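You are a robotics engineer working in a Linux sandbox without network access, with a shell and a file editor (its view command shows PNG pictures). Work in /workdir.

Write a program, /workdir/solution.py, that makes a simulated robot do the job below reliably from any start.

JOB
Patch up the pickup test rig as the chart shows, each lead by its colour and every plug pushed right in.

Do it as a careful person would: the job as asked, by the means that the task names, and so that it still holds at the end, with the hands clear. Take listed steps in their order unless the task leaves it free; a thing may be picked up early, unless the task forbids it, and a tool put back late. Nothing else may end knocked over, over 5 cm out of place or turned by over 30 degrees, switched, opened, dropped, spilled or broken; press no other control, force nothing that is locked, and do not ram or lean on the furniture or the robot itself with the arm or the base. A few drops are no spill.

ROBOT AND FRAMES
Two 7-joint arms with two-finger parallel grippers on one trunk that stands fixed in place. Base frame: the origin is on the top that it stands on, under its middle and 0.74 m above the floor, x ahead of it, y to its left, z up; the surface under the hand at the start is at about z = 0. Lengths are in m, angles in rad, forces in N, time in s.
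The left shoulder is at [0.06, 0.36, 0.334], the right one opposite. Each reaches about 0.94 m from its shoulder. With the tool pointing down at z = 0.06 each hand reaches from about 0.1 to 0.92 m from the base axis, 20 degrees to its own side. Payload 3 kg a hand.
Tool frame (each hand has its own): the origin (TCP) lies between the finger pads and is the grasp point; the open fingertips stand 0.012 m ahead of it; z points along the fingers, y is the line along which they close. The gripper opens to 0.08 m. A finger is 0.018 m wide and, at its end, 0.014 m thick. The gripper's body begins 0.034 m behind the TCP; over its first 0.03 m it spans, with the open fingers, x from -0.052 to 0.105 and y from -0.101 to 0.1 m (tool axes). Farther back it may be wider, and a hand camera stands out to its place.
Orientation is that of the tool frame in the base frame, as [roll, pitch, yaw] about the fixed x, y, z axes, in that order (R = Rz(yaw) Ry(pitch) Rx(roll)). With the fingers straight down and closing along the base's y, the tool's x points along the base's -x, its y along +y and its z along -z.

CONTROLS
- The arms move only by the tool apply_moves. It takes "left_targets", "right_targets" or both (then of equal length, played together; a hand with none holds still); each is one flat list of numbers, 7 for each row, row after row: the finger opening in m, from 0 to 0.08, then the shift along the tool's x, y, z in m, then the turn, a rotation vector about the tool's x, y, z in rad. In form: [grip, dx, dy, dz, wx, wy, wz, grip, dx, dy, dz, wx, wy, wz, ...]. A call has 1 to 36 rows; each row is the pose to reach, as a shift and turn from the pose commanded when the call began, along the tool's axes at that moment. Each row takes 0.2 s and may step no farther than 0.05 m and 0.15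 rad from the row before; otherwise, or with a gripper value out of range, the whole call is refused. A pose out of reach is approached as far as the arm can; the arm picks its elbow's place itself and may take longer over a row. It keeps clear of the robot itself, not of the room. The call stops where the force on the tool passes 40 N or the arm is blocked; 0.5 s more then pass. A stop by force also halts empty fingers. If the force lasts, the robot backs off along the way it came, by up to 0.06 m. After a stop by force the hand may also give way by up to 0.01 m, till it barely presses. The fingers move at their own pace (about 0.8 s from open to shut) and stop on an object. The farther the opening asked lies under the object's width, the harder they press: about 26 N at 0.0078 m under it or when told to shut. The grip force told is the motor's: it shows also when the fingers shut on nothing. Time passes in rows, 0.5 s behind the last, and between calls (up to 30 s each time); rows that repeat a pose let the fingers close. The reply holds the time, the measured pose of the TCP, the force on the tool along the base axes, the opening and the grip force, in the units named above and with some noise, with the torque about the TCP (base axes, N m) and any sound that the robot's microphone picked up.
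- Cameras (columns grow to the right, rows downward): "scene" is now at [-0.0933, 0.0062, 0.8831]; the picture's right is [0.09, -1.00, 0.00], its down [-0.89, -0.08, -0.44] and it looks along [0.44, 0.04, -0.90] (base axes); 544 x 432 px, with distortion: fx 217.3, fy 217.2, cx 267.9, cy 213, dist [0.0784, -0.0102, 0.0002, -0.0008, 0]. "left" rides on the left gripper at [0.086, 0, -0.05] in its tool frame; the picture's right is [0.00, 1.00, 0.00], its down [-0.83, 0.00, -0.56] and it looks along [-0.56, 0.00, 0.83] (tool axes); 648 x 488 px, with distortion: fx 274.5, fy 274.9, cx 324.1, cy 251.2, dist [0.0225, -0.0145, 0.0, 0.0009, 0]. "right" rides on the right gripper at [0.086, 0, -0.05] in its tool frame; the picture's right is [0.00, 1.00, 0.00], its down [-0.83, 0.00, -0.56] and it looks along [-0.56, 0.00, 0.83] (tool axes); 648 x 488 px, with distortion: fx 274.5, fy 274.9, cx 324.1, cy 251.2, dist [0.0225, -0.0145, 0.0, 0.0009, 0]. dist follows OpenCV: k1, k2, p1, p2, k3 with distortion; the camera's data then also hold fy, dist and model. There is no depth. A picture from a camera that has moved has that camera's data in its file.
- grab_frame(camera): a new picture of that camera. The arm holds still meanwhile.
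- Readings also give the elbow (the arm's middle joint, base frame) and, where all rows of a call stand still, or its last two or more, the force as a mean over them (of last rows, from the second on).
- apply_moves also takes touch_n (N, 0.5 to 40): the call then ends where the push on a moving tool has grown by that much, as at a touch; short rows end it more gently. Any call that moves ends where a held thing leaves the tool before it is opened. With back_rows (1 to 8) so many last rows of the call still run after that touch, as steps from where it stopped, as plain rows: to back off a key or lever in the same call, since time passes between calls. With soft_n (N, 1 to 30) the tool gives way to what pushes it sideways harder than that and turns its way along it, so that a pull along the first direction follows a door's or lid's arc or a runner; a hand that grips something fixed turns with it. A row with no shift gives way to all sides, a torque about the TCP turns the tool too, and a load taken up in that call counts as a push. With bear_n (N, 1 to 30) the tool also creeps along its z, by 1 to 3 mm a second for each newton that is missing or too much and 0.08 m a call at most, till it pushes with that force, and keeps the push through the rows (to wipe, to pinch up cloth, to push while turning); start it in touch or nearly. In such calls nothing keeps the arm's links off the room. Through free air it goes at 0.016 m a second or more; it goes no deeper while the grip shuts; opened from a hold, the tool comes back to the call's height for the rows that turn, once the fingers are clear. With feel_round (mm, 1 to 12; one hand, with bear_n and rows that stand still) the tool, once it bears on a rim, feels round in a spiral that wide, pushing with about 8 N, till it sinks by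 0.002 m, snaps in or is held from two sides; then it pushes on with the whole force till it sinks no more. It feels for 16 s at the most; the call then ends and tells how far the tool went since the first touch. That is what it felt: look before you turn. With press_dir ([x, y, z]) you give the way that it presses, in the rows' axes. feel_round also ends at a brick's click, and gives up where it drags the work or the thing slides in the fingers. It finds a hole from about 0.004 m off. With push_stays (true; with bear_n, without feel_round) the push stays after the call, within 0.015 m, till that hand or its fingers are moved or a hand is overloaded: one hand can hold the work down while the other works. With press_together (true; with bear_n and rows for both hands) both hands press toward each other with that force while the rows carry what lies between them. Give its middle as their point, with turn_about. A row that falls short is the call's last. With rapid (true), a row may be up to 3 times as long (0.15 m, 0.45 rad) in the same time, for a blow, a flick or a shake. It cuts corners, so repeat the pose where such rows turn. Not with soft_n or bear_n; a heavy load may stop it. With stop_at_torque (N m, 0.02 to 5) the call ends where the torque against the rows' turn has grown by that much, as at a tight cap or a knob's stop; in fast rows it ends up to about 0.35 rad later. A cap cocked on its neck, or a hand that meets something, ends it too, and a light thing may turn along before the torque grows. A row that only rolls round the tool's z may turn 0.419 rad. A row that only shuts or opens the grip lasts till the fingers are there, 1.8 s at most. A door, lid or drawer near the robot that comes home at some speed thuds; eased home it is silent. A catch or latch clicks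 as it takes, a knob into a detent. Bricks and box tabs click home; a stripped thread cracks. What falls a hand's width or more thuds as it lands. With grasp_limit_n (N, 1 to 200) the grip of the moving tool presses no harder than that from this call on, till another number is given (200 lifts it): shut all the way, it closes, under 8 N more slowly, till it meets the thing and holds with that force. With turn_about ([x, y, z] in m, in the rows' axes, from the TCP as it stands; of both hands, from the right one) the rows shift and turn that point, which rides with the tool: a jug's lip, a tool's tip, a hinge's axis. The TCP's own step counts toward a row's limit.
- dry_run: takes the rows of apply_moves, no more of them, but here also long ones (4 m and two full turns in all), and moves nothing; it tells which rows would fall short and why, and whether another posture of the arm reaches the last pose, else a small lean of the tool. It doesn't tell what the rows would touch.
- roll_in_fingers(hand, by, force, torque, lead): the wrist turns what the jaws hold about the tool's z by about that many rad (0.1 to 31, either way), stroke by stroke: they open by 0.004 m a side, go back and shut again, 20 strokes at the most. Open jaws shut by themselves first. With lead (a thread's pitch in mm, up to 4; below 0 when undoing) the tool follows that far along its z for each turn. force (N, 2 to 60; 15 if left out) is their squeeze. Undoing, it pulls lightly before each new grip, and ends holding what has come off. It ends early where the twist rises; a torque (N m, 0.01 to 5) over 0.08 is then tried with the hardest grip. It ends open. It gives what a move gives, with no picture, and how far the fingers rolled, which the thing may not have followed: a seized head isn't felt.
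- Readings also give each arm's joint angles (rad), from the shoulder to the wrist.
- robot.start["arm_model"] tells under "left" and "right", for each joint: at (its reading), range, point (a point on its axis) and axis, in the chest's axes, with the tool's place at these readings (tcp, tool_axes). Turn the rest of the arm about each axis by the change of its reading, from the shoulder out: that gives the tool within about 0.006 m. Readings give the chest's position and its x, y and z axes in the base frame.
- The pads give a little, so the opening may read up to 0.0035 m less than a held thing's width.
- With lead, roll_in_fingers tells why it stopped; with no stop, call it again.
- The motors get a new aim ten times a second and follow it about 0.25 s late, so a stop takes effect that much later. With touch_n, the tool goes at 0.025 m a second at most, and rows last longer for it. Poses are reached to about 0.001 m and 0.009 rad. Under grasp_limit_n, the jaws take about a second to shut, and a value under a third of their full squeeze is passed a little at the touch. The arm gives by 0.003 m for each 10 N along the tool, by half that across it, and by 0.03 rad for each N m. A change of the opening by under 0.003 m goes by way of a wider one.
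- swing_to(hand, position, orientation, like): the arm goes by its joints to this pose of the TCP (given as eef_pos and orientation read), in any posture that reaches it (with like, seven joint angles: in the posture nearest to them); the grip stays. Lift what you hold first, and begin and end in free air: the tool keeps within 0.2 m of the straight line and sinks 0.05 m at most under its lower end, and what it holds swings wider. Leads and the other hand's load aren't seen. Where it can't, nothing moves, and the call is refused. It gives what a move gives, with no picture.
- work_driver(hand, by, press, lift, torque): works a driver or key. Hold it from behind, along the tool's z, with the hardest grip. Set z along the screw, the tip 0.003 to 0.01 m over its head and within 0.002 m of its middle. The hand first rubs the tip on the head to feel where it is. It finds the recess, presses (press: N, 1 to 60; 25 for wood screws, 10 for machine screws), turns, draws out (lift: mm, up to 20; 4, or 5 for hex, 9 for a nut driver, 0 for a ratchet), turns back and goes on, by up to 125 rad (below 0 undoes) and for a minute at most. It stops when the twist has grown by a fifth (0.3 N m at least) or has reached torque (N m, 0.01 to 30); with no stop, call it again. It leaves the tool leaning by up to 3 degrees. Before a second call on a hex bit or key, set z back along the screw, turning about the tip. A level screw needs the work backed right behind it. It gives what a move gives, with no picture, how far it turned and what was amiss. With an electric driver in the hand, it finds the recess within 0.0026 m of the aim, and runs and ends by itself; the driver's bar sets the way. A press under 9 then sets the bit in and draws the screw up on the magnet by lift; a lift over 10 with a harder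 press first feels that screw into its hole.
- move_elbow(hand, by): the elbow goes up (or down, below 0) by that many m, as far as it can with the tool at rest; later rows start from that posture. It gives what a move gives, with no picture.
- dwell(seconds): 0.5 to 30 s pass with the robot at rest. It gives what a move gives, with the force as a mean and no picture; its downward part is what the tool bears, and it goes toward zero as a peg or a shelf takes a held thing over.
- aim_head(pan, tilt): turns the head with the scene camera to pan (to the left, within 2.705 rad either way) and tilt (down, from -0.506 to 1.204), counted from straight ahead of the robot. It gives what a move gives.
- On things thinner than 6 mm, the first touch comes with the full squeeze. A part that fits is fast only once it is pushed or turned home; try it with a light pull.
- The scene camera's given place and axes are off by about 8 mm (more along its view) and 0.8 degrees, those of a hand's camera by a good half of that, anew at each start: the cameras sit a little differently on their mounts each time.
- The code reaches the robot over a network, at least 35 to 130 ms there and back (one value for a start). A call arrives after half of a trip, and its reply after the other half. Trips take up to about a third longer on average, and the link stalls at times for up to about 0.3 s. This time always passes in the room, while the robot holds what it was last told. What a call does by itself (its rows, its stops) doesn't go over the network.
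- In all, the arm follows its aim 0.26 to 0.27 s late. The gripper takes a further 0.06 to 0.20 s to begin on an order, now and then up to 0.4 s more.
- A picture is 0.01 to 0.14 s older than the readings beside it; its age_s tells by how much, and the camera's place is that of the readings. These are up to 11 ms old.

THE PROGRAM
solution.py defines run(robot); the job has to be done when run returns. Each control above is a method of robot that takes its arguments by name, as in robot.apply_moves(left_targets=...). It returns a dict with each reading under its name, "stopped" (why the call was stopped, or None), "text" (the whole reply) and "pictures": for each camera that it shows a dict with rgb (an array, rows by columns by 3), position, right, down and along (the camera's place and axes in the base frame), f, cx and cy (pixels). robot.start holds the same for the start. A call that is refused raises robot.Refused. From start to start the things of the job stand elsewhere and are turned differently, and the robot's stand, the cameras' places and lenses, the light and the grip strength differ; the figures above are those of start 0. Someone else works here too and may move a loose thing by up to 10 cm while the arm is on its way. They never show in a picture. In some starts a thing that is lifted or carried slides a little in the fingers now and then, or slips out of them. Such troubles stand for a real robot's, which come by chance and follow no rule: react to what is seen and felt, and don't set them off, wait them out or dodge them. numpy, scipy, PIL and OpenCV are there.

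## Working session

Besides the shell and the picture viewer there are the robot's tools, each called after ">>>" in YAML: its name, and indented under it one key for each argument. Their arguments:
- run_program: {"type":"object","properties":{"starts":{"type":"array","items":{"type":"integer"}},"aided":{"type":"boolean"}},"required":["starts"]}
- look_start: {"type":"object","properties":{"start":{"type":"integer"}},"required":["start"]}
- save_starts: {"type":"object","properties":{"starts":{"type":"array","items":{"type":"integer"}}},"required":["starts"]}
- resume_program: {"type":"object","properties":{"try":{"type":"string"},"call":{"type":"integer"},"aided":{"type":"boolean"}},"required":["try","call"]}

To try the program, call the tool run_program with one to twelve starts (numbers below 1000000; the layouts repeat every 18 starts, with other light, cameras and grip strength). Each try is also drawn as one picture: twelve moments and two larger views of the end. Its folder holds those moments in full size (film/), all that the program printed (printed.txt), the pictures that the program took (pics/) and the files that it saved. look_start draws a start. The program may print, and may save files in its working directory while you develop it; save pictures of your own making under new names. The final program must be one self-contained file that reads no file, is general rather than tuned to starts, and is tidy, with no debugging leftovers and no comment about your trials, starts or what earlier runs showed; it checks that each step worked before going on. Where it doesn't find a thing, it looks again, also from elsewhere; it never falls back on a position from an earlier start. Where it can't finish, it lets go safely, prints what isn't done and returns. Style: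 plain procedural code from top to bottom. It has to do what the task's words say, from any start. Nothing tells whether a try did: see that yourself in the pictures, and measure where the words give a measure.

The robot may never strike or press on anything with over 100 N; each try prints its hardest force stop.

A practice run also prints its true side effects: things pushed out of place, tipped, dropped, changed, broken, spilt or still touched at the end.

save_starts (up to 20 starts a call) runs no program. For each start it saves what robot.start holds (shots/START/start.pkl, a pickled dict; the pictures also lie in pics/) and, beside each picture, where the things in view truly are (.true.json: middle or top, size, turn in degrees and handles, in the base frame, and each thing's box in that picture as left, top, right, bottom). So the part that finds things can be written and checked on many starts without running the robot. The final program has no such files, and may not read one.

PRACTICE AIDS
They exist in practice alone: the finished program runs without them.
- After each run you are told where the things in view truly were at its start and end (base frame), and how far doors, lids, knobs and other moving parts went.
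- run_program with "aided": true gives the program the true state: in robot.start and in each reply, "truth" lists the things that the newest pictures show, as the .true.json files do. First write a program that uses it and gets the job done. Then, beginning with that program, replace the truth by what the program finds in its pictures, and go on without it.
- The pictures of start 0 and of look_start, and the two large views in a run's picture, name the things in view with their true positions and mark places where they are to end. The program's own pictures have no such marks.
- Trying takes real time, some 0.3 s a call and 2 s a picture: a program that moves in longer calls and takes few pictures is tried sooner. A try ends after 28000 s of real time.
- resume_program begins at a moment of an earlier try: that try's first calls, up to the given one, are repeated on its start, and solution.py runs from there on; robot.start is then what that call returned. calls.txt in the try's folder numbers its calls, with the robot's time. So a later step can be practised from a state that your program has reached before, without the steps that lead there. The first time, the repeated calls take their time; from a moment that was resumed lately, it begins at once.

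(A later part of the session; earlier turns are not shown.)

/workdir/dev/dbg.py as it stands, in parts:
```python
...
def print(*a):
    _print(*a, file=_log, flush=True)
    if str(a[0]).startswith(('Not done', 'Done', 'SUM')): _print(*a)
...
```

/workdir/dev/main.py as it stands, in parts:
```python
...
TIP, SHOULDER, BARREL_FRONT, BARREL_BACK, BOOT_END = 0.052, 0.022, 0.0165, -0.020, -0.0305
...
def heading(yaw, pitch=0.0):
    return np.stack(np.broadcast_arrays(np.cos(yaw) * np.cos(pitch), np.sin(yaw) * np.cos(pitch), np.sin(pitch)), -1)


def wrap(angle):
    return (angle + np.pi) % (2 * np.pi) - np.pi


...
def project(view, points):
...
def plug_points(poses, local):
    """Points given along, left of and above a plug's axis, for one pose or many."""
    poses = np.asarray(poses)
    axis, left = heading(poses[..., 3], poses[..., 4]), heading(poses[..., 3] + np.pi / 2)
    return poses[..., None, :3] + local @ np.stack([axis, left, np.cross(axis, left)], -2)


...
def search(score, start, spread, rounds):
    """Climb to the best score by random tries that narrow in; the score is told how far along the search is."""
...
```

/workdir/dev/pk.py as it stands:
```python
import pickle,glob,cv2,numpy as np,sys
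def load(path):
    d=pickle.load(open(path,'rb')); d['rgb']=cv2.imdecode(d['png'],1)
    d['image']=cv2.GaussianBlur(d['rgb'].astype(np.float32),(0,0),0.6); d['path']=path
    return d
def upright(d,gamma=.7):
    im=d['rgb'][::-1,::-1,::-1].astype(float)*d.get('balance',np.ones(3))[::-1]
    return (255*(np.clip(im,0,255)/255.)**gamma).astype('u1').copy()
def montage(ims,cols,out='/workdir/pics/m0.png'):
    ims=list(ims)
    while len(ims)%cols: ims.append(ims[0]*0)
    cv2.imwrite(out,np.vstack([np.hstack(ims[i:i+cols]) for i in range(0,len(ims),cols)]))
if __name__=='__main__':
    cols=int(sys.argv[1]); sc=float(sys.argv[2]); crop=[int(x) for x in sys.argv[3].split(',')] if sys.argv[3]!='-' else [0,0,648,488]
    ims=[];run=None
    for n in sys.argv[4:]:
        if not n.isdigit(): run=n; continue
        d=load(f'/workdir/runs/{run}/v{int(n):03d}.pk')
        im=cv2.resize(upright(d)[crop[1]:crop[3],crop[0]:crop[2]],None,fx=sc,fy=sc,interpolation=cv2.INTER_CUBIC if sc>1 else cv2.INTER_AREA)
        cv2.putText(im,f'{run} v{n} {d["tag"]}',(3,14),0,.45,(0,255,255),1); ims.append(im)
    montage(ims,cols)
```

>>> run_program:
  starts: [2,3,6,10,15,16]
  aided: true

```text
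start 2: the program ran to its end; ended at 411 s after 302 calls; force stops 0; side effects: none; picture: runs/008_start2/film.png
truly, at the start (base frame, m): red patch lead middle [0.237, -0.05, 0.003]; red jack plug middle [0.359, -0.027, 0.007], turned 90.0 degrees; red jack plug middle [0.359, -0.073, 0.007], turned 90.0 degrees; blue patch lead middle [0.275, 0.227, 0.003]; blue jack plug middle [0.398, 0.22, 0.007], turned 76.0 degrees; blue jack plug middle [0.387, 0.175, 0.007], turned 76.0 degrees; green patch lead middle [0.243, -0.176, 0.003]; green jack plug middle [0.356, -0.128, 0.007], turned 102.0 degrees; green jack plug middle [0.366, -0.174, 0.007], turned 102.0 degrees; orange patch lead middle [0.285, 0.112, 0.003]; orange jack plug middle [0.405, 0.08, 0.007], turned 64.0 degrees; orange jack plug middle [0.385, 0.038, 0.007], turned 64.0 degrees; patch chart middle [0.686, 0.02, 0.133], turned -90.0 degrees
truly, at the end (base frame, m): red patch lead middle [0.357, 0.196, 0.017]; red jack plug middle [0.466, 0.29, 0.03], turned 90.0 degrees; red jack plug middle [0.466, 0.106, 0.03], turned 90.0 degrees; blue patch lead middle [0.351, 0.129, 0.016]; blue jack plug middle [0.466, 0.2, 0.03], turned 90.0 degrees; blue jack plug middle [0.466, 0.062, 0.03], turned 90.0 degrees; green patch lead middle [0.347, -0.012, 0.017]; green jack plug middle [0.466, 0.018, 0.03], turned 90.0 degrees; green jack plug middle [0.466, -0.051, 0.03], turned 89.0 degrees; orange patch lead middle [0.346, -0.138, 0.016]; orange jack plug middle [0.466, -0.097, 0.03], turned 90.0 degrees; orange jack plug middle [0.466, -0.174, 0.03], turned 90.0 degrees; pickup leaflet middle [0.579, -0.61, 0.133], turned -90.0 degrees; patch chart middle [0.686,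 0.02, 0.133], turned -90.0 degrees; red scrap tray middle [0.33, -0.415, 0.014], turned -90.0 degrees; new copper coil middle [0.3, -0.785, 0.006], turned -82.0 degrees

start 3: the program ran to its end; ended at 324 s after 240 calls; force stops 0; side effects: none; picture: runs/008_start3/film.png
truly, at the start (base frame, m): red patch lead middle [0.265, -0.026, 0.003]; red jack plug middle [0.383, 0.011, 0.007], turned 97.0 degrees; red jack plug middle [0.389, -0.034, 0.007], turned 97.0 degrees; blue patch lead middle [0.264, 0.177, 0.003]; blue jack plug middle [0.378, 0.225, 0.007], turned 102.0 degrees; blue jack plug middle [0.388, 0.18, 0.007], turned 102.0 degrees; green patch lead middle [0.287, -0.209, 0.003]; green jack plug middle [0.388, -0.138, 0.007], turned 114.0 degrees; green jack plug middle [0.407, -0.18, 0.007], turned 114.0 degrees; orange patch lead middle [0.254, 0.038, 0.003]; orange jack plug middle [0.362, 0.1, 0.007], turned 109.0 degrees; orange jack plug middle [0.377, 0.056, 0.007], turned 109.0 degrees; patch chart middle [0.686, 0.02, 0.133], turned -90.0 degrees; red scrap tray middle [0.33, -0.415, 0.014], turned -90.0 degrees
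truly, at the end (base frame, m): red patch lead middle [0.357, 0.2, 0.016]; red jack plug middle [0.466, 0.29, 0.03], turned 90.0 degrees; red jack plug middle [0.466, 0.106, 0.03], turned 90.0 degrees; blue patch lead middle [0.35, 0.129, 0.017]; blue jack plug middle [0.466, 0.2, 0.03], turned 90.0 degrees; blue jack plug middle [0.466, 0.062, 0.03], turned 90.0 degrees; green patch lead middle [0.347, -0.02, 0.016]; green jack plug middle [0.466, 0.018, 0.03], turned 90.0 degrees; green jack plug middle [0.467, -0.051, 0.03], turned 90.0 degrees; orange patch lead middle [0.346, -0.135, 0.017]; orange jack plug middle [0.466, -0.097, 0.03], turned 90.0 degrees; orange jack plug middle [0.467, -0.174, 0.03], turned 90.0 degrees; pickup leaflet middle [0.579, -0.61, 0.133], turned -90.0 degrees; patch chart middle [0.686, 0.02, 0.133], turned -90.0 degrees; red scrap tray middle [0.33, -0.415, 0.014], turned -90.0 degrees; new copper coil middle [0.3, -0.785, 0.006], turned -82.0 degrees

start 6: the program ran to its end; ended at 226 s after 193 calls; force stops 0; side effects: none; picture: runs/008_start6/film.png
truly, at the start (base frame, m): red patch lead middle [0.207, -0.054, 0.005]; red jack plug middle [0.332, -0.083, 0.007], turned 68.0 degrees; red jack plug middle [0.288, -0.148, 0.007], turned 52.0 degrees; blue patch lead middle [0.214, 0.15, 0.003]; blue jack plug middle [0.336, 0.172, 0.007], turned 90.0 degrees; blue jack plug middle [0.336, 0.126, 0.007], turned 90.0 degrees; green patch lead middle [0.246, -0.317, 0.003]; green jack plug middle [0.344, -0.242, 0.007], turned 117.0 degrees; green jack plug middle [0.365, -0.283, 0.007], turned 117.0 degrees; orange patch lead middle [0.247, -0.014, 0.005]; orange jack plug middle [0.368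, 0.027, 0.007], turned 100.0 degrees; orange jack plug middle [0.368, -0.031, 0.007], turned 96.0 degrees; patch chart middle [0.636, -0.03, 0.133], turned -90.0 degrees; pickup leaflet middle [0.529, -0.66, 0.133], turned -90.0 degrees; red scrap tray middle [0.28, -0.465, 0.014], turned -90.0 degrees
truly, at the end (base frame, m): red patch lead middle [0.216, -0.214, 0.004]; red jack plug middle [0.343, -0.223, 0.007], turned 87.0 degrees; red jack plug middle [0.327, -0.237, 0.007], turned 95.0 degrees; blue patch lead middle [0.214, 0.15, 0.003]; blue jack plug middle [0.336, 0.172, 0.007], turned 90.0 degrees; blue jack plug middle [0.336, 0.126, 0.007], turned 90.0 degrees; green patch lead middle [0.246, -0.317, 0.003]; green jack plug middle [0.346, -0.247, 0.007], turned 113.0 degrees; green jack plug middle [0.365, -0.283, 0.007], turned 117.0 degrees; orange patch lead middle [0.297, -0.186, 0.018]; orange jack plug middle [0.416, -0.147, 0.03], turned 90.0 degrees; orange jack plug middle [0.416, -0.224, 0.03], turned 90.0 degrees; red scrap tray middle [0.28, -0.465, 0.014], turned -90.0 degrees; patch chart middle [0.636, -0.03, 0.133], turned -90.0 degrees

start 10: the program ran to its end; ended at 373 s after 259 calls; force stops 0; side effects: none; picture: runs/008_start10/film.png
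truly, at the start (base frame, m): red patch lead middle [0.29, 0.286, 0.003]; red jack plug middle [0.407, 0.327, 0.007], turned 99.0 degrees; red jack plug middle [0.414, 0.282, 0.007], turned 99.0 degrees; blue patch lead middle [0.277, 0.553, 0.003]; blue jack plug middle [0.399, 0.573, 0.007], turned 89.0 degrees; blue jack plug middle [0.398, 0.527, 0.007], turned 89.0 degrees; green patch lead middle [0.279, 0.206, 0.003]; green jack plug middle [0.402, 0.193, 0.007], turned 73.0 degrees; green jack plug middle [0.389, 0.149, 0.007], turned 73.0 degrees; orange patch lead middle [0.284, 0.408, 0.003]; orange jack plug middle [0.39, 0.472, 0.007], turned 110.0 degrees; orange jack plug middle [0.406, 0.429, 0.007], turned 110.0 degrees; pickup leaflet middle [0.579, -0.26, 0.133], turned -90.0 degrees; patch chart middle [0.686, 0.37, 0.133], turned -90.0 degrees; red scrap tray middle [0.33, -0.065, 0.014], turned -90.0 degrees
truly, at the end (base frame, m): red patch lead middle [0.356, 0.55, 0.019]; red jack plug middle [0.466, 0.64, 0.03], turned 90.0 degrees; red jack plug middle [0.466, 0.456, 0.03], turned 90.0 degrees; blue patch lead middle [0.35, 0.481, 0.016]; blue jack plug middle [0.466, 0.55, 0.03], turned 90.0 degrees; blue jack plug middle [0.466, 0.412, 0.03], turned 90.0 degrees; green patch lead middle [0.347, 0.333, 0.016]; green jack plug middle [0.466, 0.368, 0.03], turned 90.0 degrees; green jack plug middle [0.466, 0.299, 0.03], turned 90.0 degrees; orange patch lead middle [0.395, 0.242, 0.065]; orange jack plug middle [0.466, 0.253, 0.03], turned 90.0 degrees; orange jack plug middle [0.466, 0.176, 0.03], turned 90.0 degrees; patch chart middle [0.686, 0.37, 0.133], turned -90.0 degrees; cream pickup cover middle [0.445, -0.47, 0.009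], turned -87.0 degrees; pickup baseplate middle [0.38, -0.46, 0.009], turned -94.0 degrees; new copper coil middle [0.3, -0.435, 0.006], turned -82.0 degrees

start 15: the program ran to its end; ended at 544 s after 365 calls; force stops 0; side effects: none; picture: runs/008_start15/film.png
truly, at the start (base frame, m): red patch lead middle [0.252, -0.032, 0.006]; red jack plug middle [0.373, -0.05, 0.007], turned 74.0 degrees; red jack plug middle [0.363, -0.084, 0.007], turned 75.0 degrees; blue patch lead middle [0.269, 0.196, 0.003]; blue jack plug middle [0.389, 0.224, 0.007], turned 92.0 degrees; blue jack plug middle [0.391, 0.178, 0.007], turned 92.0 degrees; green patch lead middle [0.282, -0.222, 0.003]; green jack plug middle [0.399, -0.182, 0.007], turned 98.0 degrees; green jack plug middle [0.406, -0.228, 0.007], turned 98.0 degrees; orange patch lead middle [0.277, 0.012, 0.003]; orange jack plug middle [0.374, 0.087, 0.007], turned 111.0 degrees; orange jack plug middle [0.398, 0.044, 0.007], turned 119.0 degrees; patch chart middle [0.686, 0.02, 0.133], turned -90.0 degrees
truly, at the end (base frame, m): red patch lead middle [0.259, 0.1, 0.008]; red jack plug middle [0.332, 0.196, 0.007], turned -35.0 degrees; red jack plug middle [0.378, 0.107, 0.007], turned -90.0 degrees; blue patch lead middle [0.351, 0.129, 0.015]; blue jack plug middle [0.466, 0.2, 0.03], turned 90.0 degrees; blue jack plug middle [0.466, 0.062, 0.03], turned 90.0 degrees; green patch lead middle [0.282, -0.222, 0.003]; green jack plug middle [0.399, -0.182, 0.007], turned 98.0 degrees; green jack plug middle [0.406, -0.228, 0.007], turned 98.0 degrees; orange patch lead middle [0.347, -0.137, 0.016]; orange jack plug middle [0.466, -0.097, 0.03], turned 90.0 degrees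; orange jack plug middle [0.466, -0.174, 0.03], turned 90.0 degrees; pickup leaflet middle [0.579, -0.61, 0.133], turned -90.0 degrees; patch chart middle [0.686, 0.02, 0.133], turned -90.0 degrees; red scrap tray middle [0.33, -0.415, 0.014], turned -90.0 degrees; new copper coil middle [0.3, -0.785, 0.006], turned -82.0 degrees

start 16: the program ran to its end; ended at 513 s after 359 calls; force stops 0; side effects: none; picture: runs/008_start16/film.png
truly, at the start (base frame, m): red patch lead middle [0.238, -0.085, 0.005]; red jack plug middle [0.358, -0.109, 0.006], turned 70.0 degrees; red jack plug middle [0.346, -0.143, 0.007], turned 71.0 degrees; blue patch lead middle [0.266, 0.123, 0.003]; blue jack plug middle [0.39, 0.118, 0.007], turned 77.0 degrees; blue jack plug middle [0.379, 0.073, 0.007], turned 77.0 degrees; green patch lead middle [0.196, -0.196, 0.003]; green jack plug middle [0.318, -0.213, 0.007], turned 71.0 degrees; green jack plug middle [0.303, -0.257, 0.007], turned 71.0 degrees; orange patch lead middle [0.255, -0.038, 0.003]; orange jack plug middle [0.367, 0.016, 0.007], turned 104.0 degrees; orange jack plug middle [0.378, -0.025, 0.007], turned 105.0 degrees; patch chart middle [0.686, -0.08, 0.133], turned -90.0 degrees; red scrap tray middle [0.33, -0.515, 0.014], turned -90.0 degrees; pickup leaflet middle [0.579, -0.71, 0.133], turned -90.0 degrees
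truly, at the end (base frame, m): red patch lead middle [0.257, 0.002, 0.007]; red jack plug middle [0.334, 0.095, 0.007], turned -38.0 degrees; red jack plug middle [0.376, 0.007, 0.007], turned -90.0 degrees; blue patch lead middle [0.351, 0.029, 0.015]; blue jack plug middle [0.466, 0.1, 0.03], turned 90.0 degrees; blue jack plug middle [0.466, -0.038, 0.03], turned 90.0 degrees; green patch lead middle [0.196, -0.196, 0.003]; green jack plug middle [0.318, -0.213, 0.007], turned 71.0 degrees; green jack plug middle [0.305, -0.255, 0.007], turned 71.0 degrees; orange patch lead middle [0.346, -0.239, 0.021]; orange jack plug middle [0.467, -0.197, 0.03], turned 90.0 degrees; orange jack plug middle [0.466, -0.274, 0.03], turned 90.0 degrees; patch chart middle [0.686, -0.08, 0.133], turned -90.0 degrees
```

```bash
cd /workdir && cat > dev/lg.py <<'E'
import sys,re
for run in sys.argv[1:]:
    print('==',run); out=''
    for l in open(f'/workdir/runs/{run}/log.txt'):
        l=l.rstrip()
        if l.startswith('    view'):
            m=l.split()
            if len(m)==2 or m[2] in('survey',): out+=f'\n{m[1]}'
        elif l.startswith('next_step'):
            m=re.match(r'next_step (\w+) .*\[(.*?)\]\), (\d)',l); v=[float(x) for x in m[2].split(',')]; out+=f' {m[1]}>{m[3]} ({v[0]:.3f} {v[1]:.3f} {v[3]*57.3:.0f})'
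        elif l.startswith('examine None'): out+=' EXAM-NONE'
        elif l.startswith('reachable_grasp'): out+=' g:'+(l.split()[2] if 'cost' in l else 'NONE')
        elif l.startswith('pick None'): out+=' PICK-NONE'
        elif l.startswith(('carry','push_in','rake','set_down')): out+=' '+l.split()[0]+(':'+l.split()[1][0] if l.split()[1]!='None' else '')
        elif l.startswith('    #'):
            if 'TOUCH' in l:
                m=re.search(r'\] (\d+) stopped',l); z=re.search(r'n\d+ \[.*?, .*?, (.*?)\]',l)[1]
                out+=f' T{m[1]}'+(f'@{z}' if m[1] in '45' else '')+('s' if 'snap' in l else '')
            elif 'stopped' in l: out+=' STOP('+l[l.index('stopped'):][:80]+')'
            elif 'reach' in l: out+=' SHORT'
            elif 'swing' in l: out+=' sw'
            for w in ('pop','thud'):
                if w in l: out+=' '+w.upper()
        elif l.startswith(('Not done','Done')): out+='\n'+l
    print(out)
E
python3 dev/lg.py 008_start2 008_start3 008_start6 008_start10 008_start15 008_start16
```

```text
== 008_start2

v001 sw
v009
v010 green>4 (0.344 -0.131 15) g:0.00 carry:T T20s push_in:T
v017 green>5 (0.345 -0.127 -53) g:0.00 carry:T T8 T20s push_in:T
v024 sw orange>7 (0.372 0.044 -30) g:0.32 carry:T T20s push_in:T
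v031 sw orange>6 (0.383 0.043 45) g:1.02 carry:T T20s push_in:T
v038 sw blue>3 (0.374 0.179 -15) g:0.00 carry:T T20s push_in:T
v045 blue>1 (0.368 0.184 45) g:0.00 carry:T T20s push_in:T
v052 sw red>0 (0.345 -0.028 0) g:2.32 T5@0.0177 carry:T T8 T8 T8 T8 T8 T8 T8 push_in:F T4@0.0186 set_down
v059 sw red>0 (0.377 0.292 38) g:0.00 carry:T T20s push_in:T
v066 sw red>2 (0.336 0.004 -75) g:0.54 carry:T T20s push_in:T
v073 sw
== 008_start3

v001
v009
v010 orange>7 (0.364 0.053 23) g:0.00 T5@0.0139 carry:T push_in:T
v017 orange>6 (0.329 0.027 68) g:1.09 carry:T T20s push_in:T
v024 sw blue>3 (0.373 0.179 15) g:0.00 carry:T T20s push_in:T
v031 blue>1 (0.351 0.189 60) g:0.00 carry:T T20s push_in:T
v038 sw red>0 (0.369 0.009 8) g:0.00 carry:T T20s push_in:T
v045 sw red>2 (0.317 0.132 -68) g:0.51 carry:T T20s push_in:T
v052 sw green>4 (0.375 -0.144 30) g:0.66 carry:T T20s push_in:T
v059 sw green>5 (0.338 -0.135 -60) g:0.31 carry:T T20s push_in:T
v066 sw
== 008_start6

v001 sw
v009
v010 sw orange>7 (0.353 -0.033 8) g:0.00 carry:T SHORT T20s push_in:T
v017 sw orange>6 (0.322 -0.054 53) g:0.00 carry:T T8 T20s push_in:T
v024 green>4 (0.332 -0.249 30) g:41.08 T5@0.0271 PICK-NONE SHORT
v028 green>4 (0.332 -0.249 23) SHORT SHORT g:45.81 T5@0.0262 PICK-NONE SHORT
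v032 green>4 (0.332 -0.249 23) SHORT SHORT g:44.38 T5@0.0263 PICK-NONE SHORT
v036 green>4 (0.333 -0.249 30) SHORT SHORT g:42.26 SHORT T5@0.0264 PICK-NONE SHORT
v040 green>4 (0.332 -0.251 23) SHORT SHORT g:NONE T4@0.0265 rake SHORT
v043 red>0 (0.333 -0.222 0) SHORT SHORT EXAM-NONE SHORT
v046 red>0 (0.333 -0.222 0) SHORT SHORT EXAM-NONE SHORT
v049 red>0 (0.333 -0.222 0) SHORT SHORT EXAM-NONE SHORT
v052 red>0 (0.333 -0.224 0) SHORT SHORT EXAM-NONE SHORT
v055 red>0 (0.333 -0.224 0) SHORT SHORT EXAM-NONE SHORT
v058 red>0 (0.336 -0.222 15) SHORT SHORT EXAM-NONE SHORT
v061 red>0 (0.333 -0.224 0) SHORT SHORT EXAM-NONE SHORT
v064
== 008_start10

v001
v009
v010 sw orange>7 (0.395 0.424 23) g:0.00 carry:T T20s push_in:T
v017 sw orange>6 (0.330 0.336 60) g:1.11 carry:T T20s push_in:T
v024 sw blue>3 (0.386 0.528 0) g:0.00 carry:T T20s push_in:T
v031 sw blue>1 (0.369 0.535 53) g:0.00 carry:T T20s push_in:T
v038 red>0 (0.395 0.325 8) g:0.00 carry:T T20s push_in:T
v045 sw red>2 (0.315 0.429 -75) g:1.58 carry:T T20s push_in:T
v052 sw green>4 (0.390 0.196 -23) g:2.34 T5@0.0184 carry:T T4@0.0211 set_down
v059 sw green>4 (0.372 0.367 8) g:0.00 carry:T T20s push_in:T
v066 sw green>5 (0.372 0.205 -45) g:0.00 carry:T T20s push_in:T
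v073 sw
== 008_start15

v001
v009
v010 orange>7 (0.389 0.037 30) g:0.00 carry:T T8 T20s push_in:T
v017 orange>6 (0.338 -0.022 68) g:0.00 carry:T T20s push_in:T
v024 sw blue>3 (0.377 0.178 0) g:0.00 carry:T T20s push_in:T
v031 blue>1 (0.363 0.188 53) g:0.00 carry:T T20s push_in:T
v038 sw red>0 (0.351 -0.076 8) g:4.97 T5@0.018 carry:T set_down
v045 sw red>2 (0.291 0.206 -83) g:0.00 carry:T set_down
v052 sw red>0 (0.335 0.191 53) g:2.46 T5@0.0179 carry:T T4@0.0182 set_down
v059 sw red>2 (0.347 0.155 -53) g:0.54 carry:T set_down
v066 sw red>0 (0.324 0.187 53) g:2.37 T5@0.0174 carry:T T4@0.0178 set_down
v073 sw red>2 (0.339 0.160 -53) g:0.66 carry:T set_down
v080 sw red>0 (0.324 0.187 53) g:2.48 T5@0.0178 carry:T T4@0.0182 set_down
v087 sw red>2 (0.339 0.160 -53) g:0.55 carry:T set_down
v094 sw red>0 (0.324 0.185 53) g:2.63 T5@0.0178 carry:T T4@0.0178 set_down
v101 sw red>2 (0.339 0.158 -53) g:0.54 carry:T set_down
v108 sw
== 008_start16

v001 sw
v009
v010 sw orange>7 (0.365 -0.028 15) g:0.00 carry:T T20s push_in:T
v017 sw orange>6 (0.327 -0.094 68) g:0.00 carry:T T20s push_in:T
v024 sw blue>3 (0.366 0.077 -15) g:0.00 carry:T T20s push_in:T
v031 blue>1 (0.369 0.087 53) g:0.00 carry:T T20s push_in:T
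v038 red>0 (0.335 -0.133 8) g:2.34 carry:T set_down
v045 sw red>2 (0.290 0.105 -83) g:0.00 carry:T set_down
v052 sw red>0 (0.333 0.092 53) g:2.18 T5@0.0183 carry:T T4@0.0182 set_down
v059 sw red>2 (0.341 0.057 -53) g:0.70 carry:T set_down
v066 red>0 (0.327 0.087 53) g:2.63 T5@0.0181 carry:T T4@0.0186 set_down
v073 sw red>2 (0.336 0.057 -53) g:0.69 carry:T set_down
v080 red>0 (0.327 0.087 53) g:2.55 T5@0.0177 carry:T T4@0.0179 set_down
v087 sw red>2 (0.345 0.056 -53) g:0.54 carry:T set_down
v094 red>0 (0.329 0.086 45) g:2.52 T5@0.0167 carry:T T4@0.0174 set_down
v101 sw red>2 (0.344 0.057 -60) g:0.54 carry:T set_down
v108 sw
```

```bash
cd /workdir && python3 dev/pk.py 3 0.66 - 008_start15 38 42 45 52 59 008_start6 10 17 24 43; grep '^hold' runs/008_start15/log.txt runs/008_start16/log.txt | cut -c1-220 | head -16
```

```text
runs/008_start15/log.txt:hold (array([-0.0556,  0.    ,  0.0247]), array([-0.9629,  0.    ,  0.2698])) (array([-0.0553, -0.    ,  0.0247]), array([-0.9627,  0.    ,  0.2706]))
runs/008_start15/log.txt:hold (array([-0.0589, -0.    ,  0.0186]), array([-0.9834, -0.    ,  0.1815])) (array([-0.0563,  0.    ,  0.0229]), array([-0.9625,  0.    ,  0.2708]))
runs/008_start15/log.txt:hold (array([-0.0591, -0.    ,  0.0127]), array([-0.9961, -0.    ,  0.0881])) (array([-0.0581, -0.    ,  0.0123]), array([-0.9962,  0.    ,  0.0869]))
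runs/008_start15/log.txt:hold (array([-0.0588,  0.    ,  0.0158]), array([-0.9899,  0.    ,  0.1419])) (array([-0.0577,  0.    ,  0.0164]), array([-0.9895, -0.    ,  0.1445]))
runs/008_start15/log.txt:hold (array([-0.046 ,  0.    ,  0.0158]), array([-0.9956,  0.    ,  0.0933])) (array([ 0.0349, -0.    ,  0.0096]), array([ 0.9985, -0.    , -0.0551]))
runs/008_start15/log.txt:hold (array([-0.0597,  0.    ,  0.012 ]), array([-0.9963,  0.    ,  0.0854])) (array([0.0179, 0.    , 0.0056]), array([ 0.9966, -0.    , -0.0819]))
runs/008_start15/log.txt:hold (array([-0.0442,  0.    ,  0.0172]), array([-0.9913,  0.    ,  0.1312])) (array([ 0.033 , -0.    ,  0.0076]), array([ 0.9914, -0.    , -0.1306]))
runs/008_start15/log.txt:hold (array([-0.0492, -0.    ,  0.0159]), array([-0.9832, -0.    ,  0.1827])) (array([ 0.0284, -0.    ,  0.0038]), array([ 0.9891,  0.    , -0.1476]))
runs/008_start15/log.txt:hold (array([-0.0455, -0.    ,  0.0151]), array([-0.9944, -0.    ,  0.1053])) (array([ 0.0325, -0.    ,  0.0077]), array([ 0.9947,  0.    , -0.1028]))
runs/008_start15/log.txt:hold (array([-0.0483,  0.    ,  0.0205]), array([-0.9636,  0.    ,  0.2675])) (array([ 0.0262, -0.    , -0.0015]), array([ 0.9578, -0.    , -0.2873]))
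runs/008_start15/log.txt:hold (array([-0.0434, -0.    ,  0.018 ]), array([-0.9881, -0.    ,  0.1535])) (array([ 0.0335, -0.    ,  0.0068]), array([ 0.9888,  0.    , -0.1494]))
runs/008_start15/log.txt:hold (array([-0.0491,  0.    ,  0.0191]), array([-0.9697,  0.    ,  0.2444])) (array([ 0.0247, -0.    , -0.0029]), array([ 0.9493, -0.    , -0.3144]))
runs/008_start15/log.txt:hold (array([-0.0444,  0.    ,  0.0179]), array([-0.9911,  0.    ,  0.1331])) (array([0.0326, 0.    , 0.0079]), array([ 0.9933, -0.    , -0.1153]))
runs/008_start15/log.txt:hold (array([-0.0493, -0.    ,  0.0186]), array([-0.9705, -0.    ,  0.2413])) (array([ 0.0251, -0.    , -0.0018]), array([ 0.9579, -0.    , -0.2873]))
runs/008_start16/log.txt:hold (array([-0.0556, -0.    ,  0.0264]), array([-0.9564, -0.    ,  0.2922])) (array([-0.0548,  0.    ,  0.0255]), array([-0.9559, -0.    ,  0.2936]))
runs/008_start16/log.txt:hold (array([-0.0577,  0.    ,  0.0198]), array([-0.9787,  0.    ,  0.2054])) (array([-0.0558,  0.    ,  0.0235]), array([-0.9612,  0.    ,  0.2752]))
```

View /workdir/pics/m0.png

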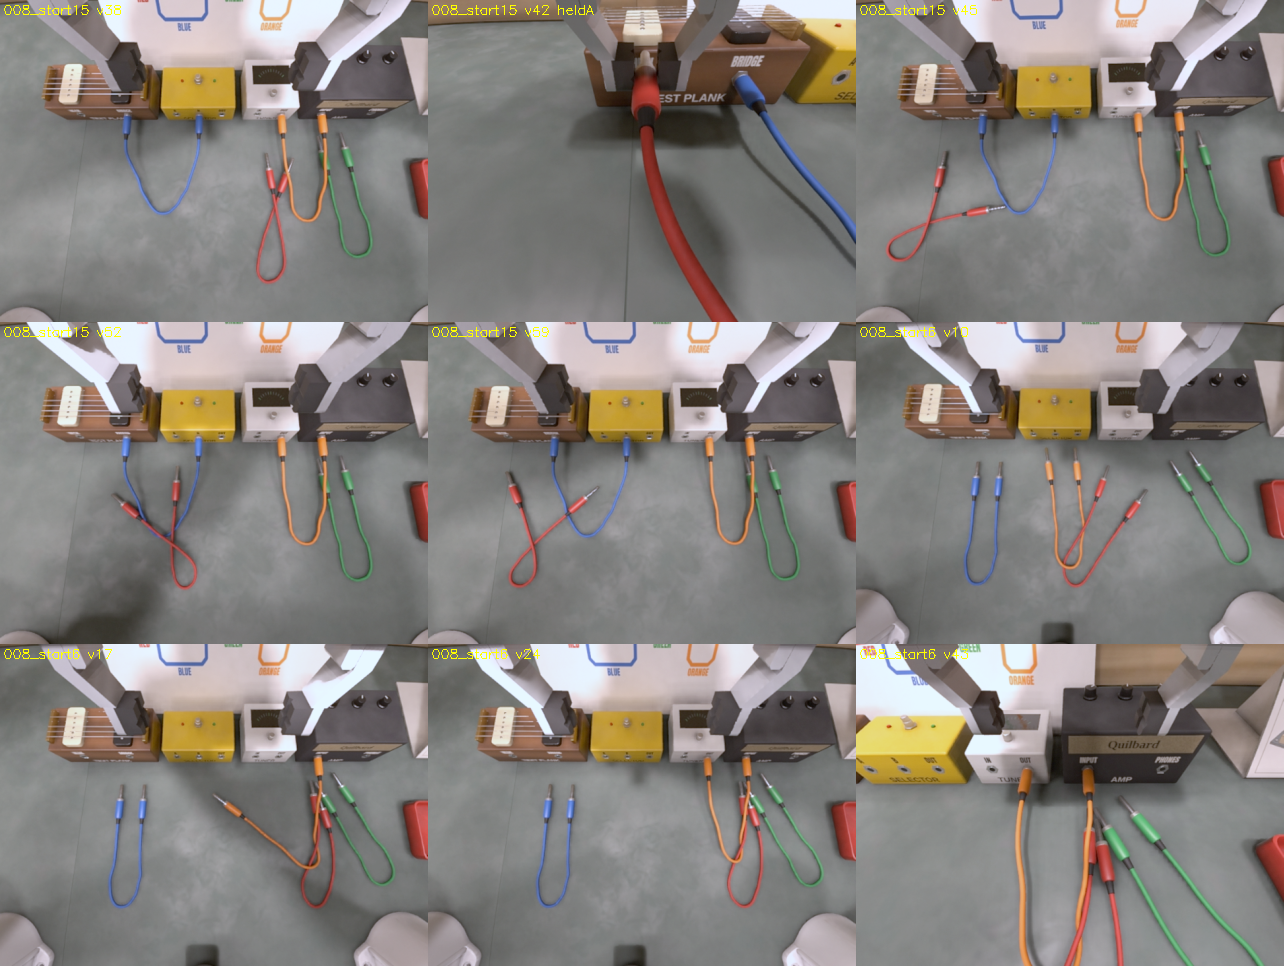

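```bash
cd /workdir && python3 dev/pk.py 12 1.0 270,60,384,220 008_start2 14 15 16 21 22 23 42 43 44 56 57 58 008_start3 14 15 16 21 22 23 42 43 44 63 64 65 008_start10 28 29 30 49 50 51 56 57 58 70 71 72 008_start16 14 15 16 35 36 37 42 43 44 56 57 58 && python3 -c "
import cv2; a=cv2.imread('/workdir/pics/m0.png'); cv2.imwrite('/workdir/pics/m0.png',cv2.resize(a,None,fx=1.2,fy=1.2,interpolation=cv2.INTER_CUBIC))"
```

```text
(no output)
```

View /workdir/pics/m0.png

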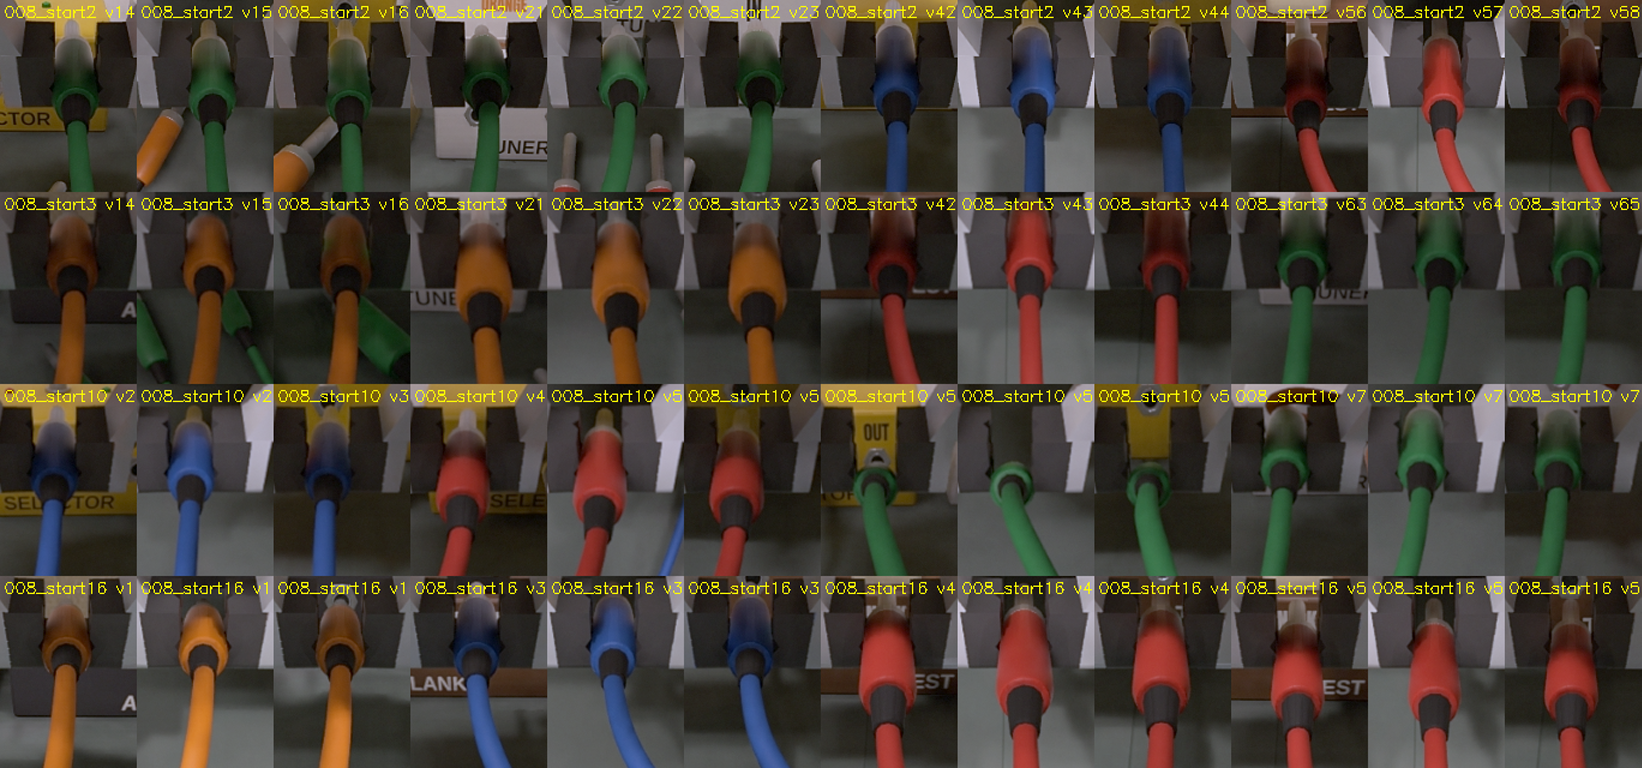

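```bash
cd /workdir && cat > dev/held.py <<'E'
import sys; sys.path.insert(0,'/workdir/dev')
from pk import *
exec(open('/workdir/dev/main.py').read())
np.set_printoptions(suppress=True,precision=4,linewidth=200)
def true_pose(d):
    p,R=d['tool']
    t=min([t for t in d['truth'] if 'jack plug' in t['name']],key=lambda t:np.linalg.norm(np.array(t['centre'])-p))
    yaw,pitch=np.radians(t['yaw']-90),np.radians(t['tilt']-90)
    if heading(yaw,pitch)@R[:,0]>0: yaw+=np.pi
    return np.r_[np.array(t['centre'])-0.0135*heading(yaw,pitch),wrap(yaw),pitch]
def held_views(tag,runs):
    out=[]
    for r in runs:
        for f in sorted(glob.glob(f'/workdir/runs/{r}/v*.pk')):
            d=pickle.load(open(f,'rb'))
            if d['tag']==tag: out.append(load(f))
    return out
def ring(along,r,n=40):
    a=np.linspace(0,2*np.pi,n); return np.c_[np.full(n,along),r*np.sin(a),r*np.cos(a)]
def crop(d,poses=(),S=5,box=(282,45,372,215),rings=((TIP-.002,.0025),(SHOULDER,.0064),(BARREL_FRONT,.0067),(-.017,.0067),(BARREL_BACK,.0045),(BOOT_END,.0028))):
    im=cv2.resize(upright(d,.6)[box[1]:box[3],box[0]:box[2]],None,fx=S,fy=S,interpolation=cv2.INTER_CUBIC)
    for pose,c in zip(poses,((0,255,255),(255,0,255))):
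        for a,r in rings:
            px=project(d,plug_points(pose,ring(a,r))); px=(np.array([647,487])-px-box[:2]+.5)*S-.5
            for q in px: cv2.circle(im,tuple(int(round(x)) for x in q),1,c,-1)
    cv2.putText(im,d['path'][-18:-3],(3,14),0,.45,(0,255,255),1)
    return im
if __name__=='__main__':
    vs=[load(f'/workdir/runs/008_start{s}/v{n:03d}.pk') for s,n in ((3,43),(16,43),(10,29),(2,22))]
    montage([crop(d,[true_pose(d)],S=4) for d in vs]+[crop(d,S=4) for d in vs],4)
E
python3 dev/held.py
```

```text
(no output)
```

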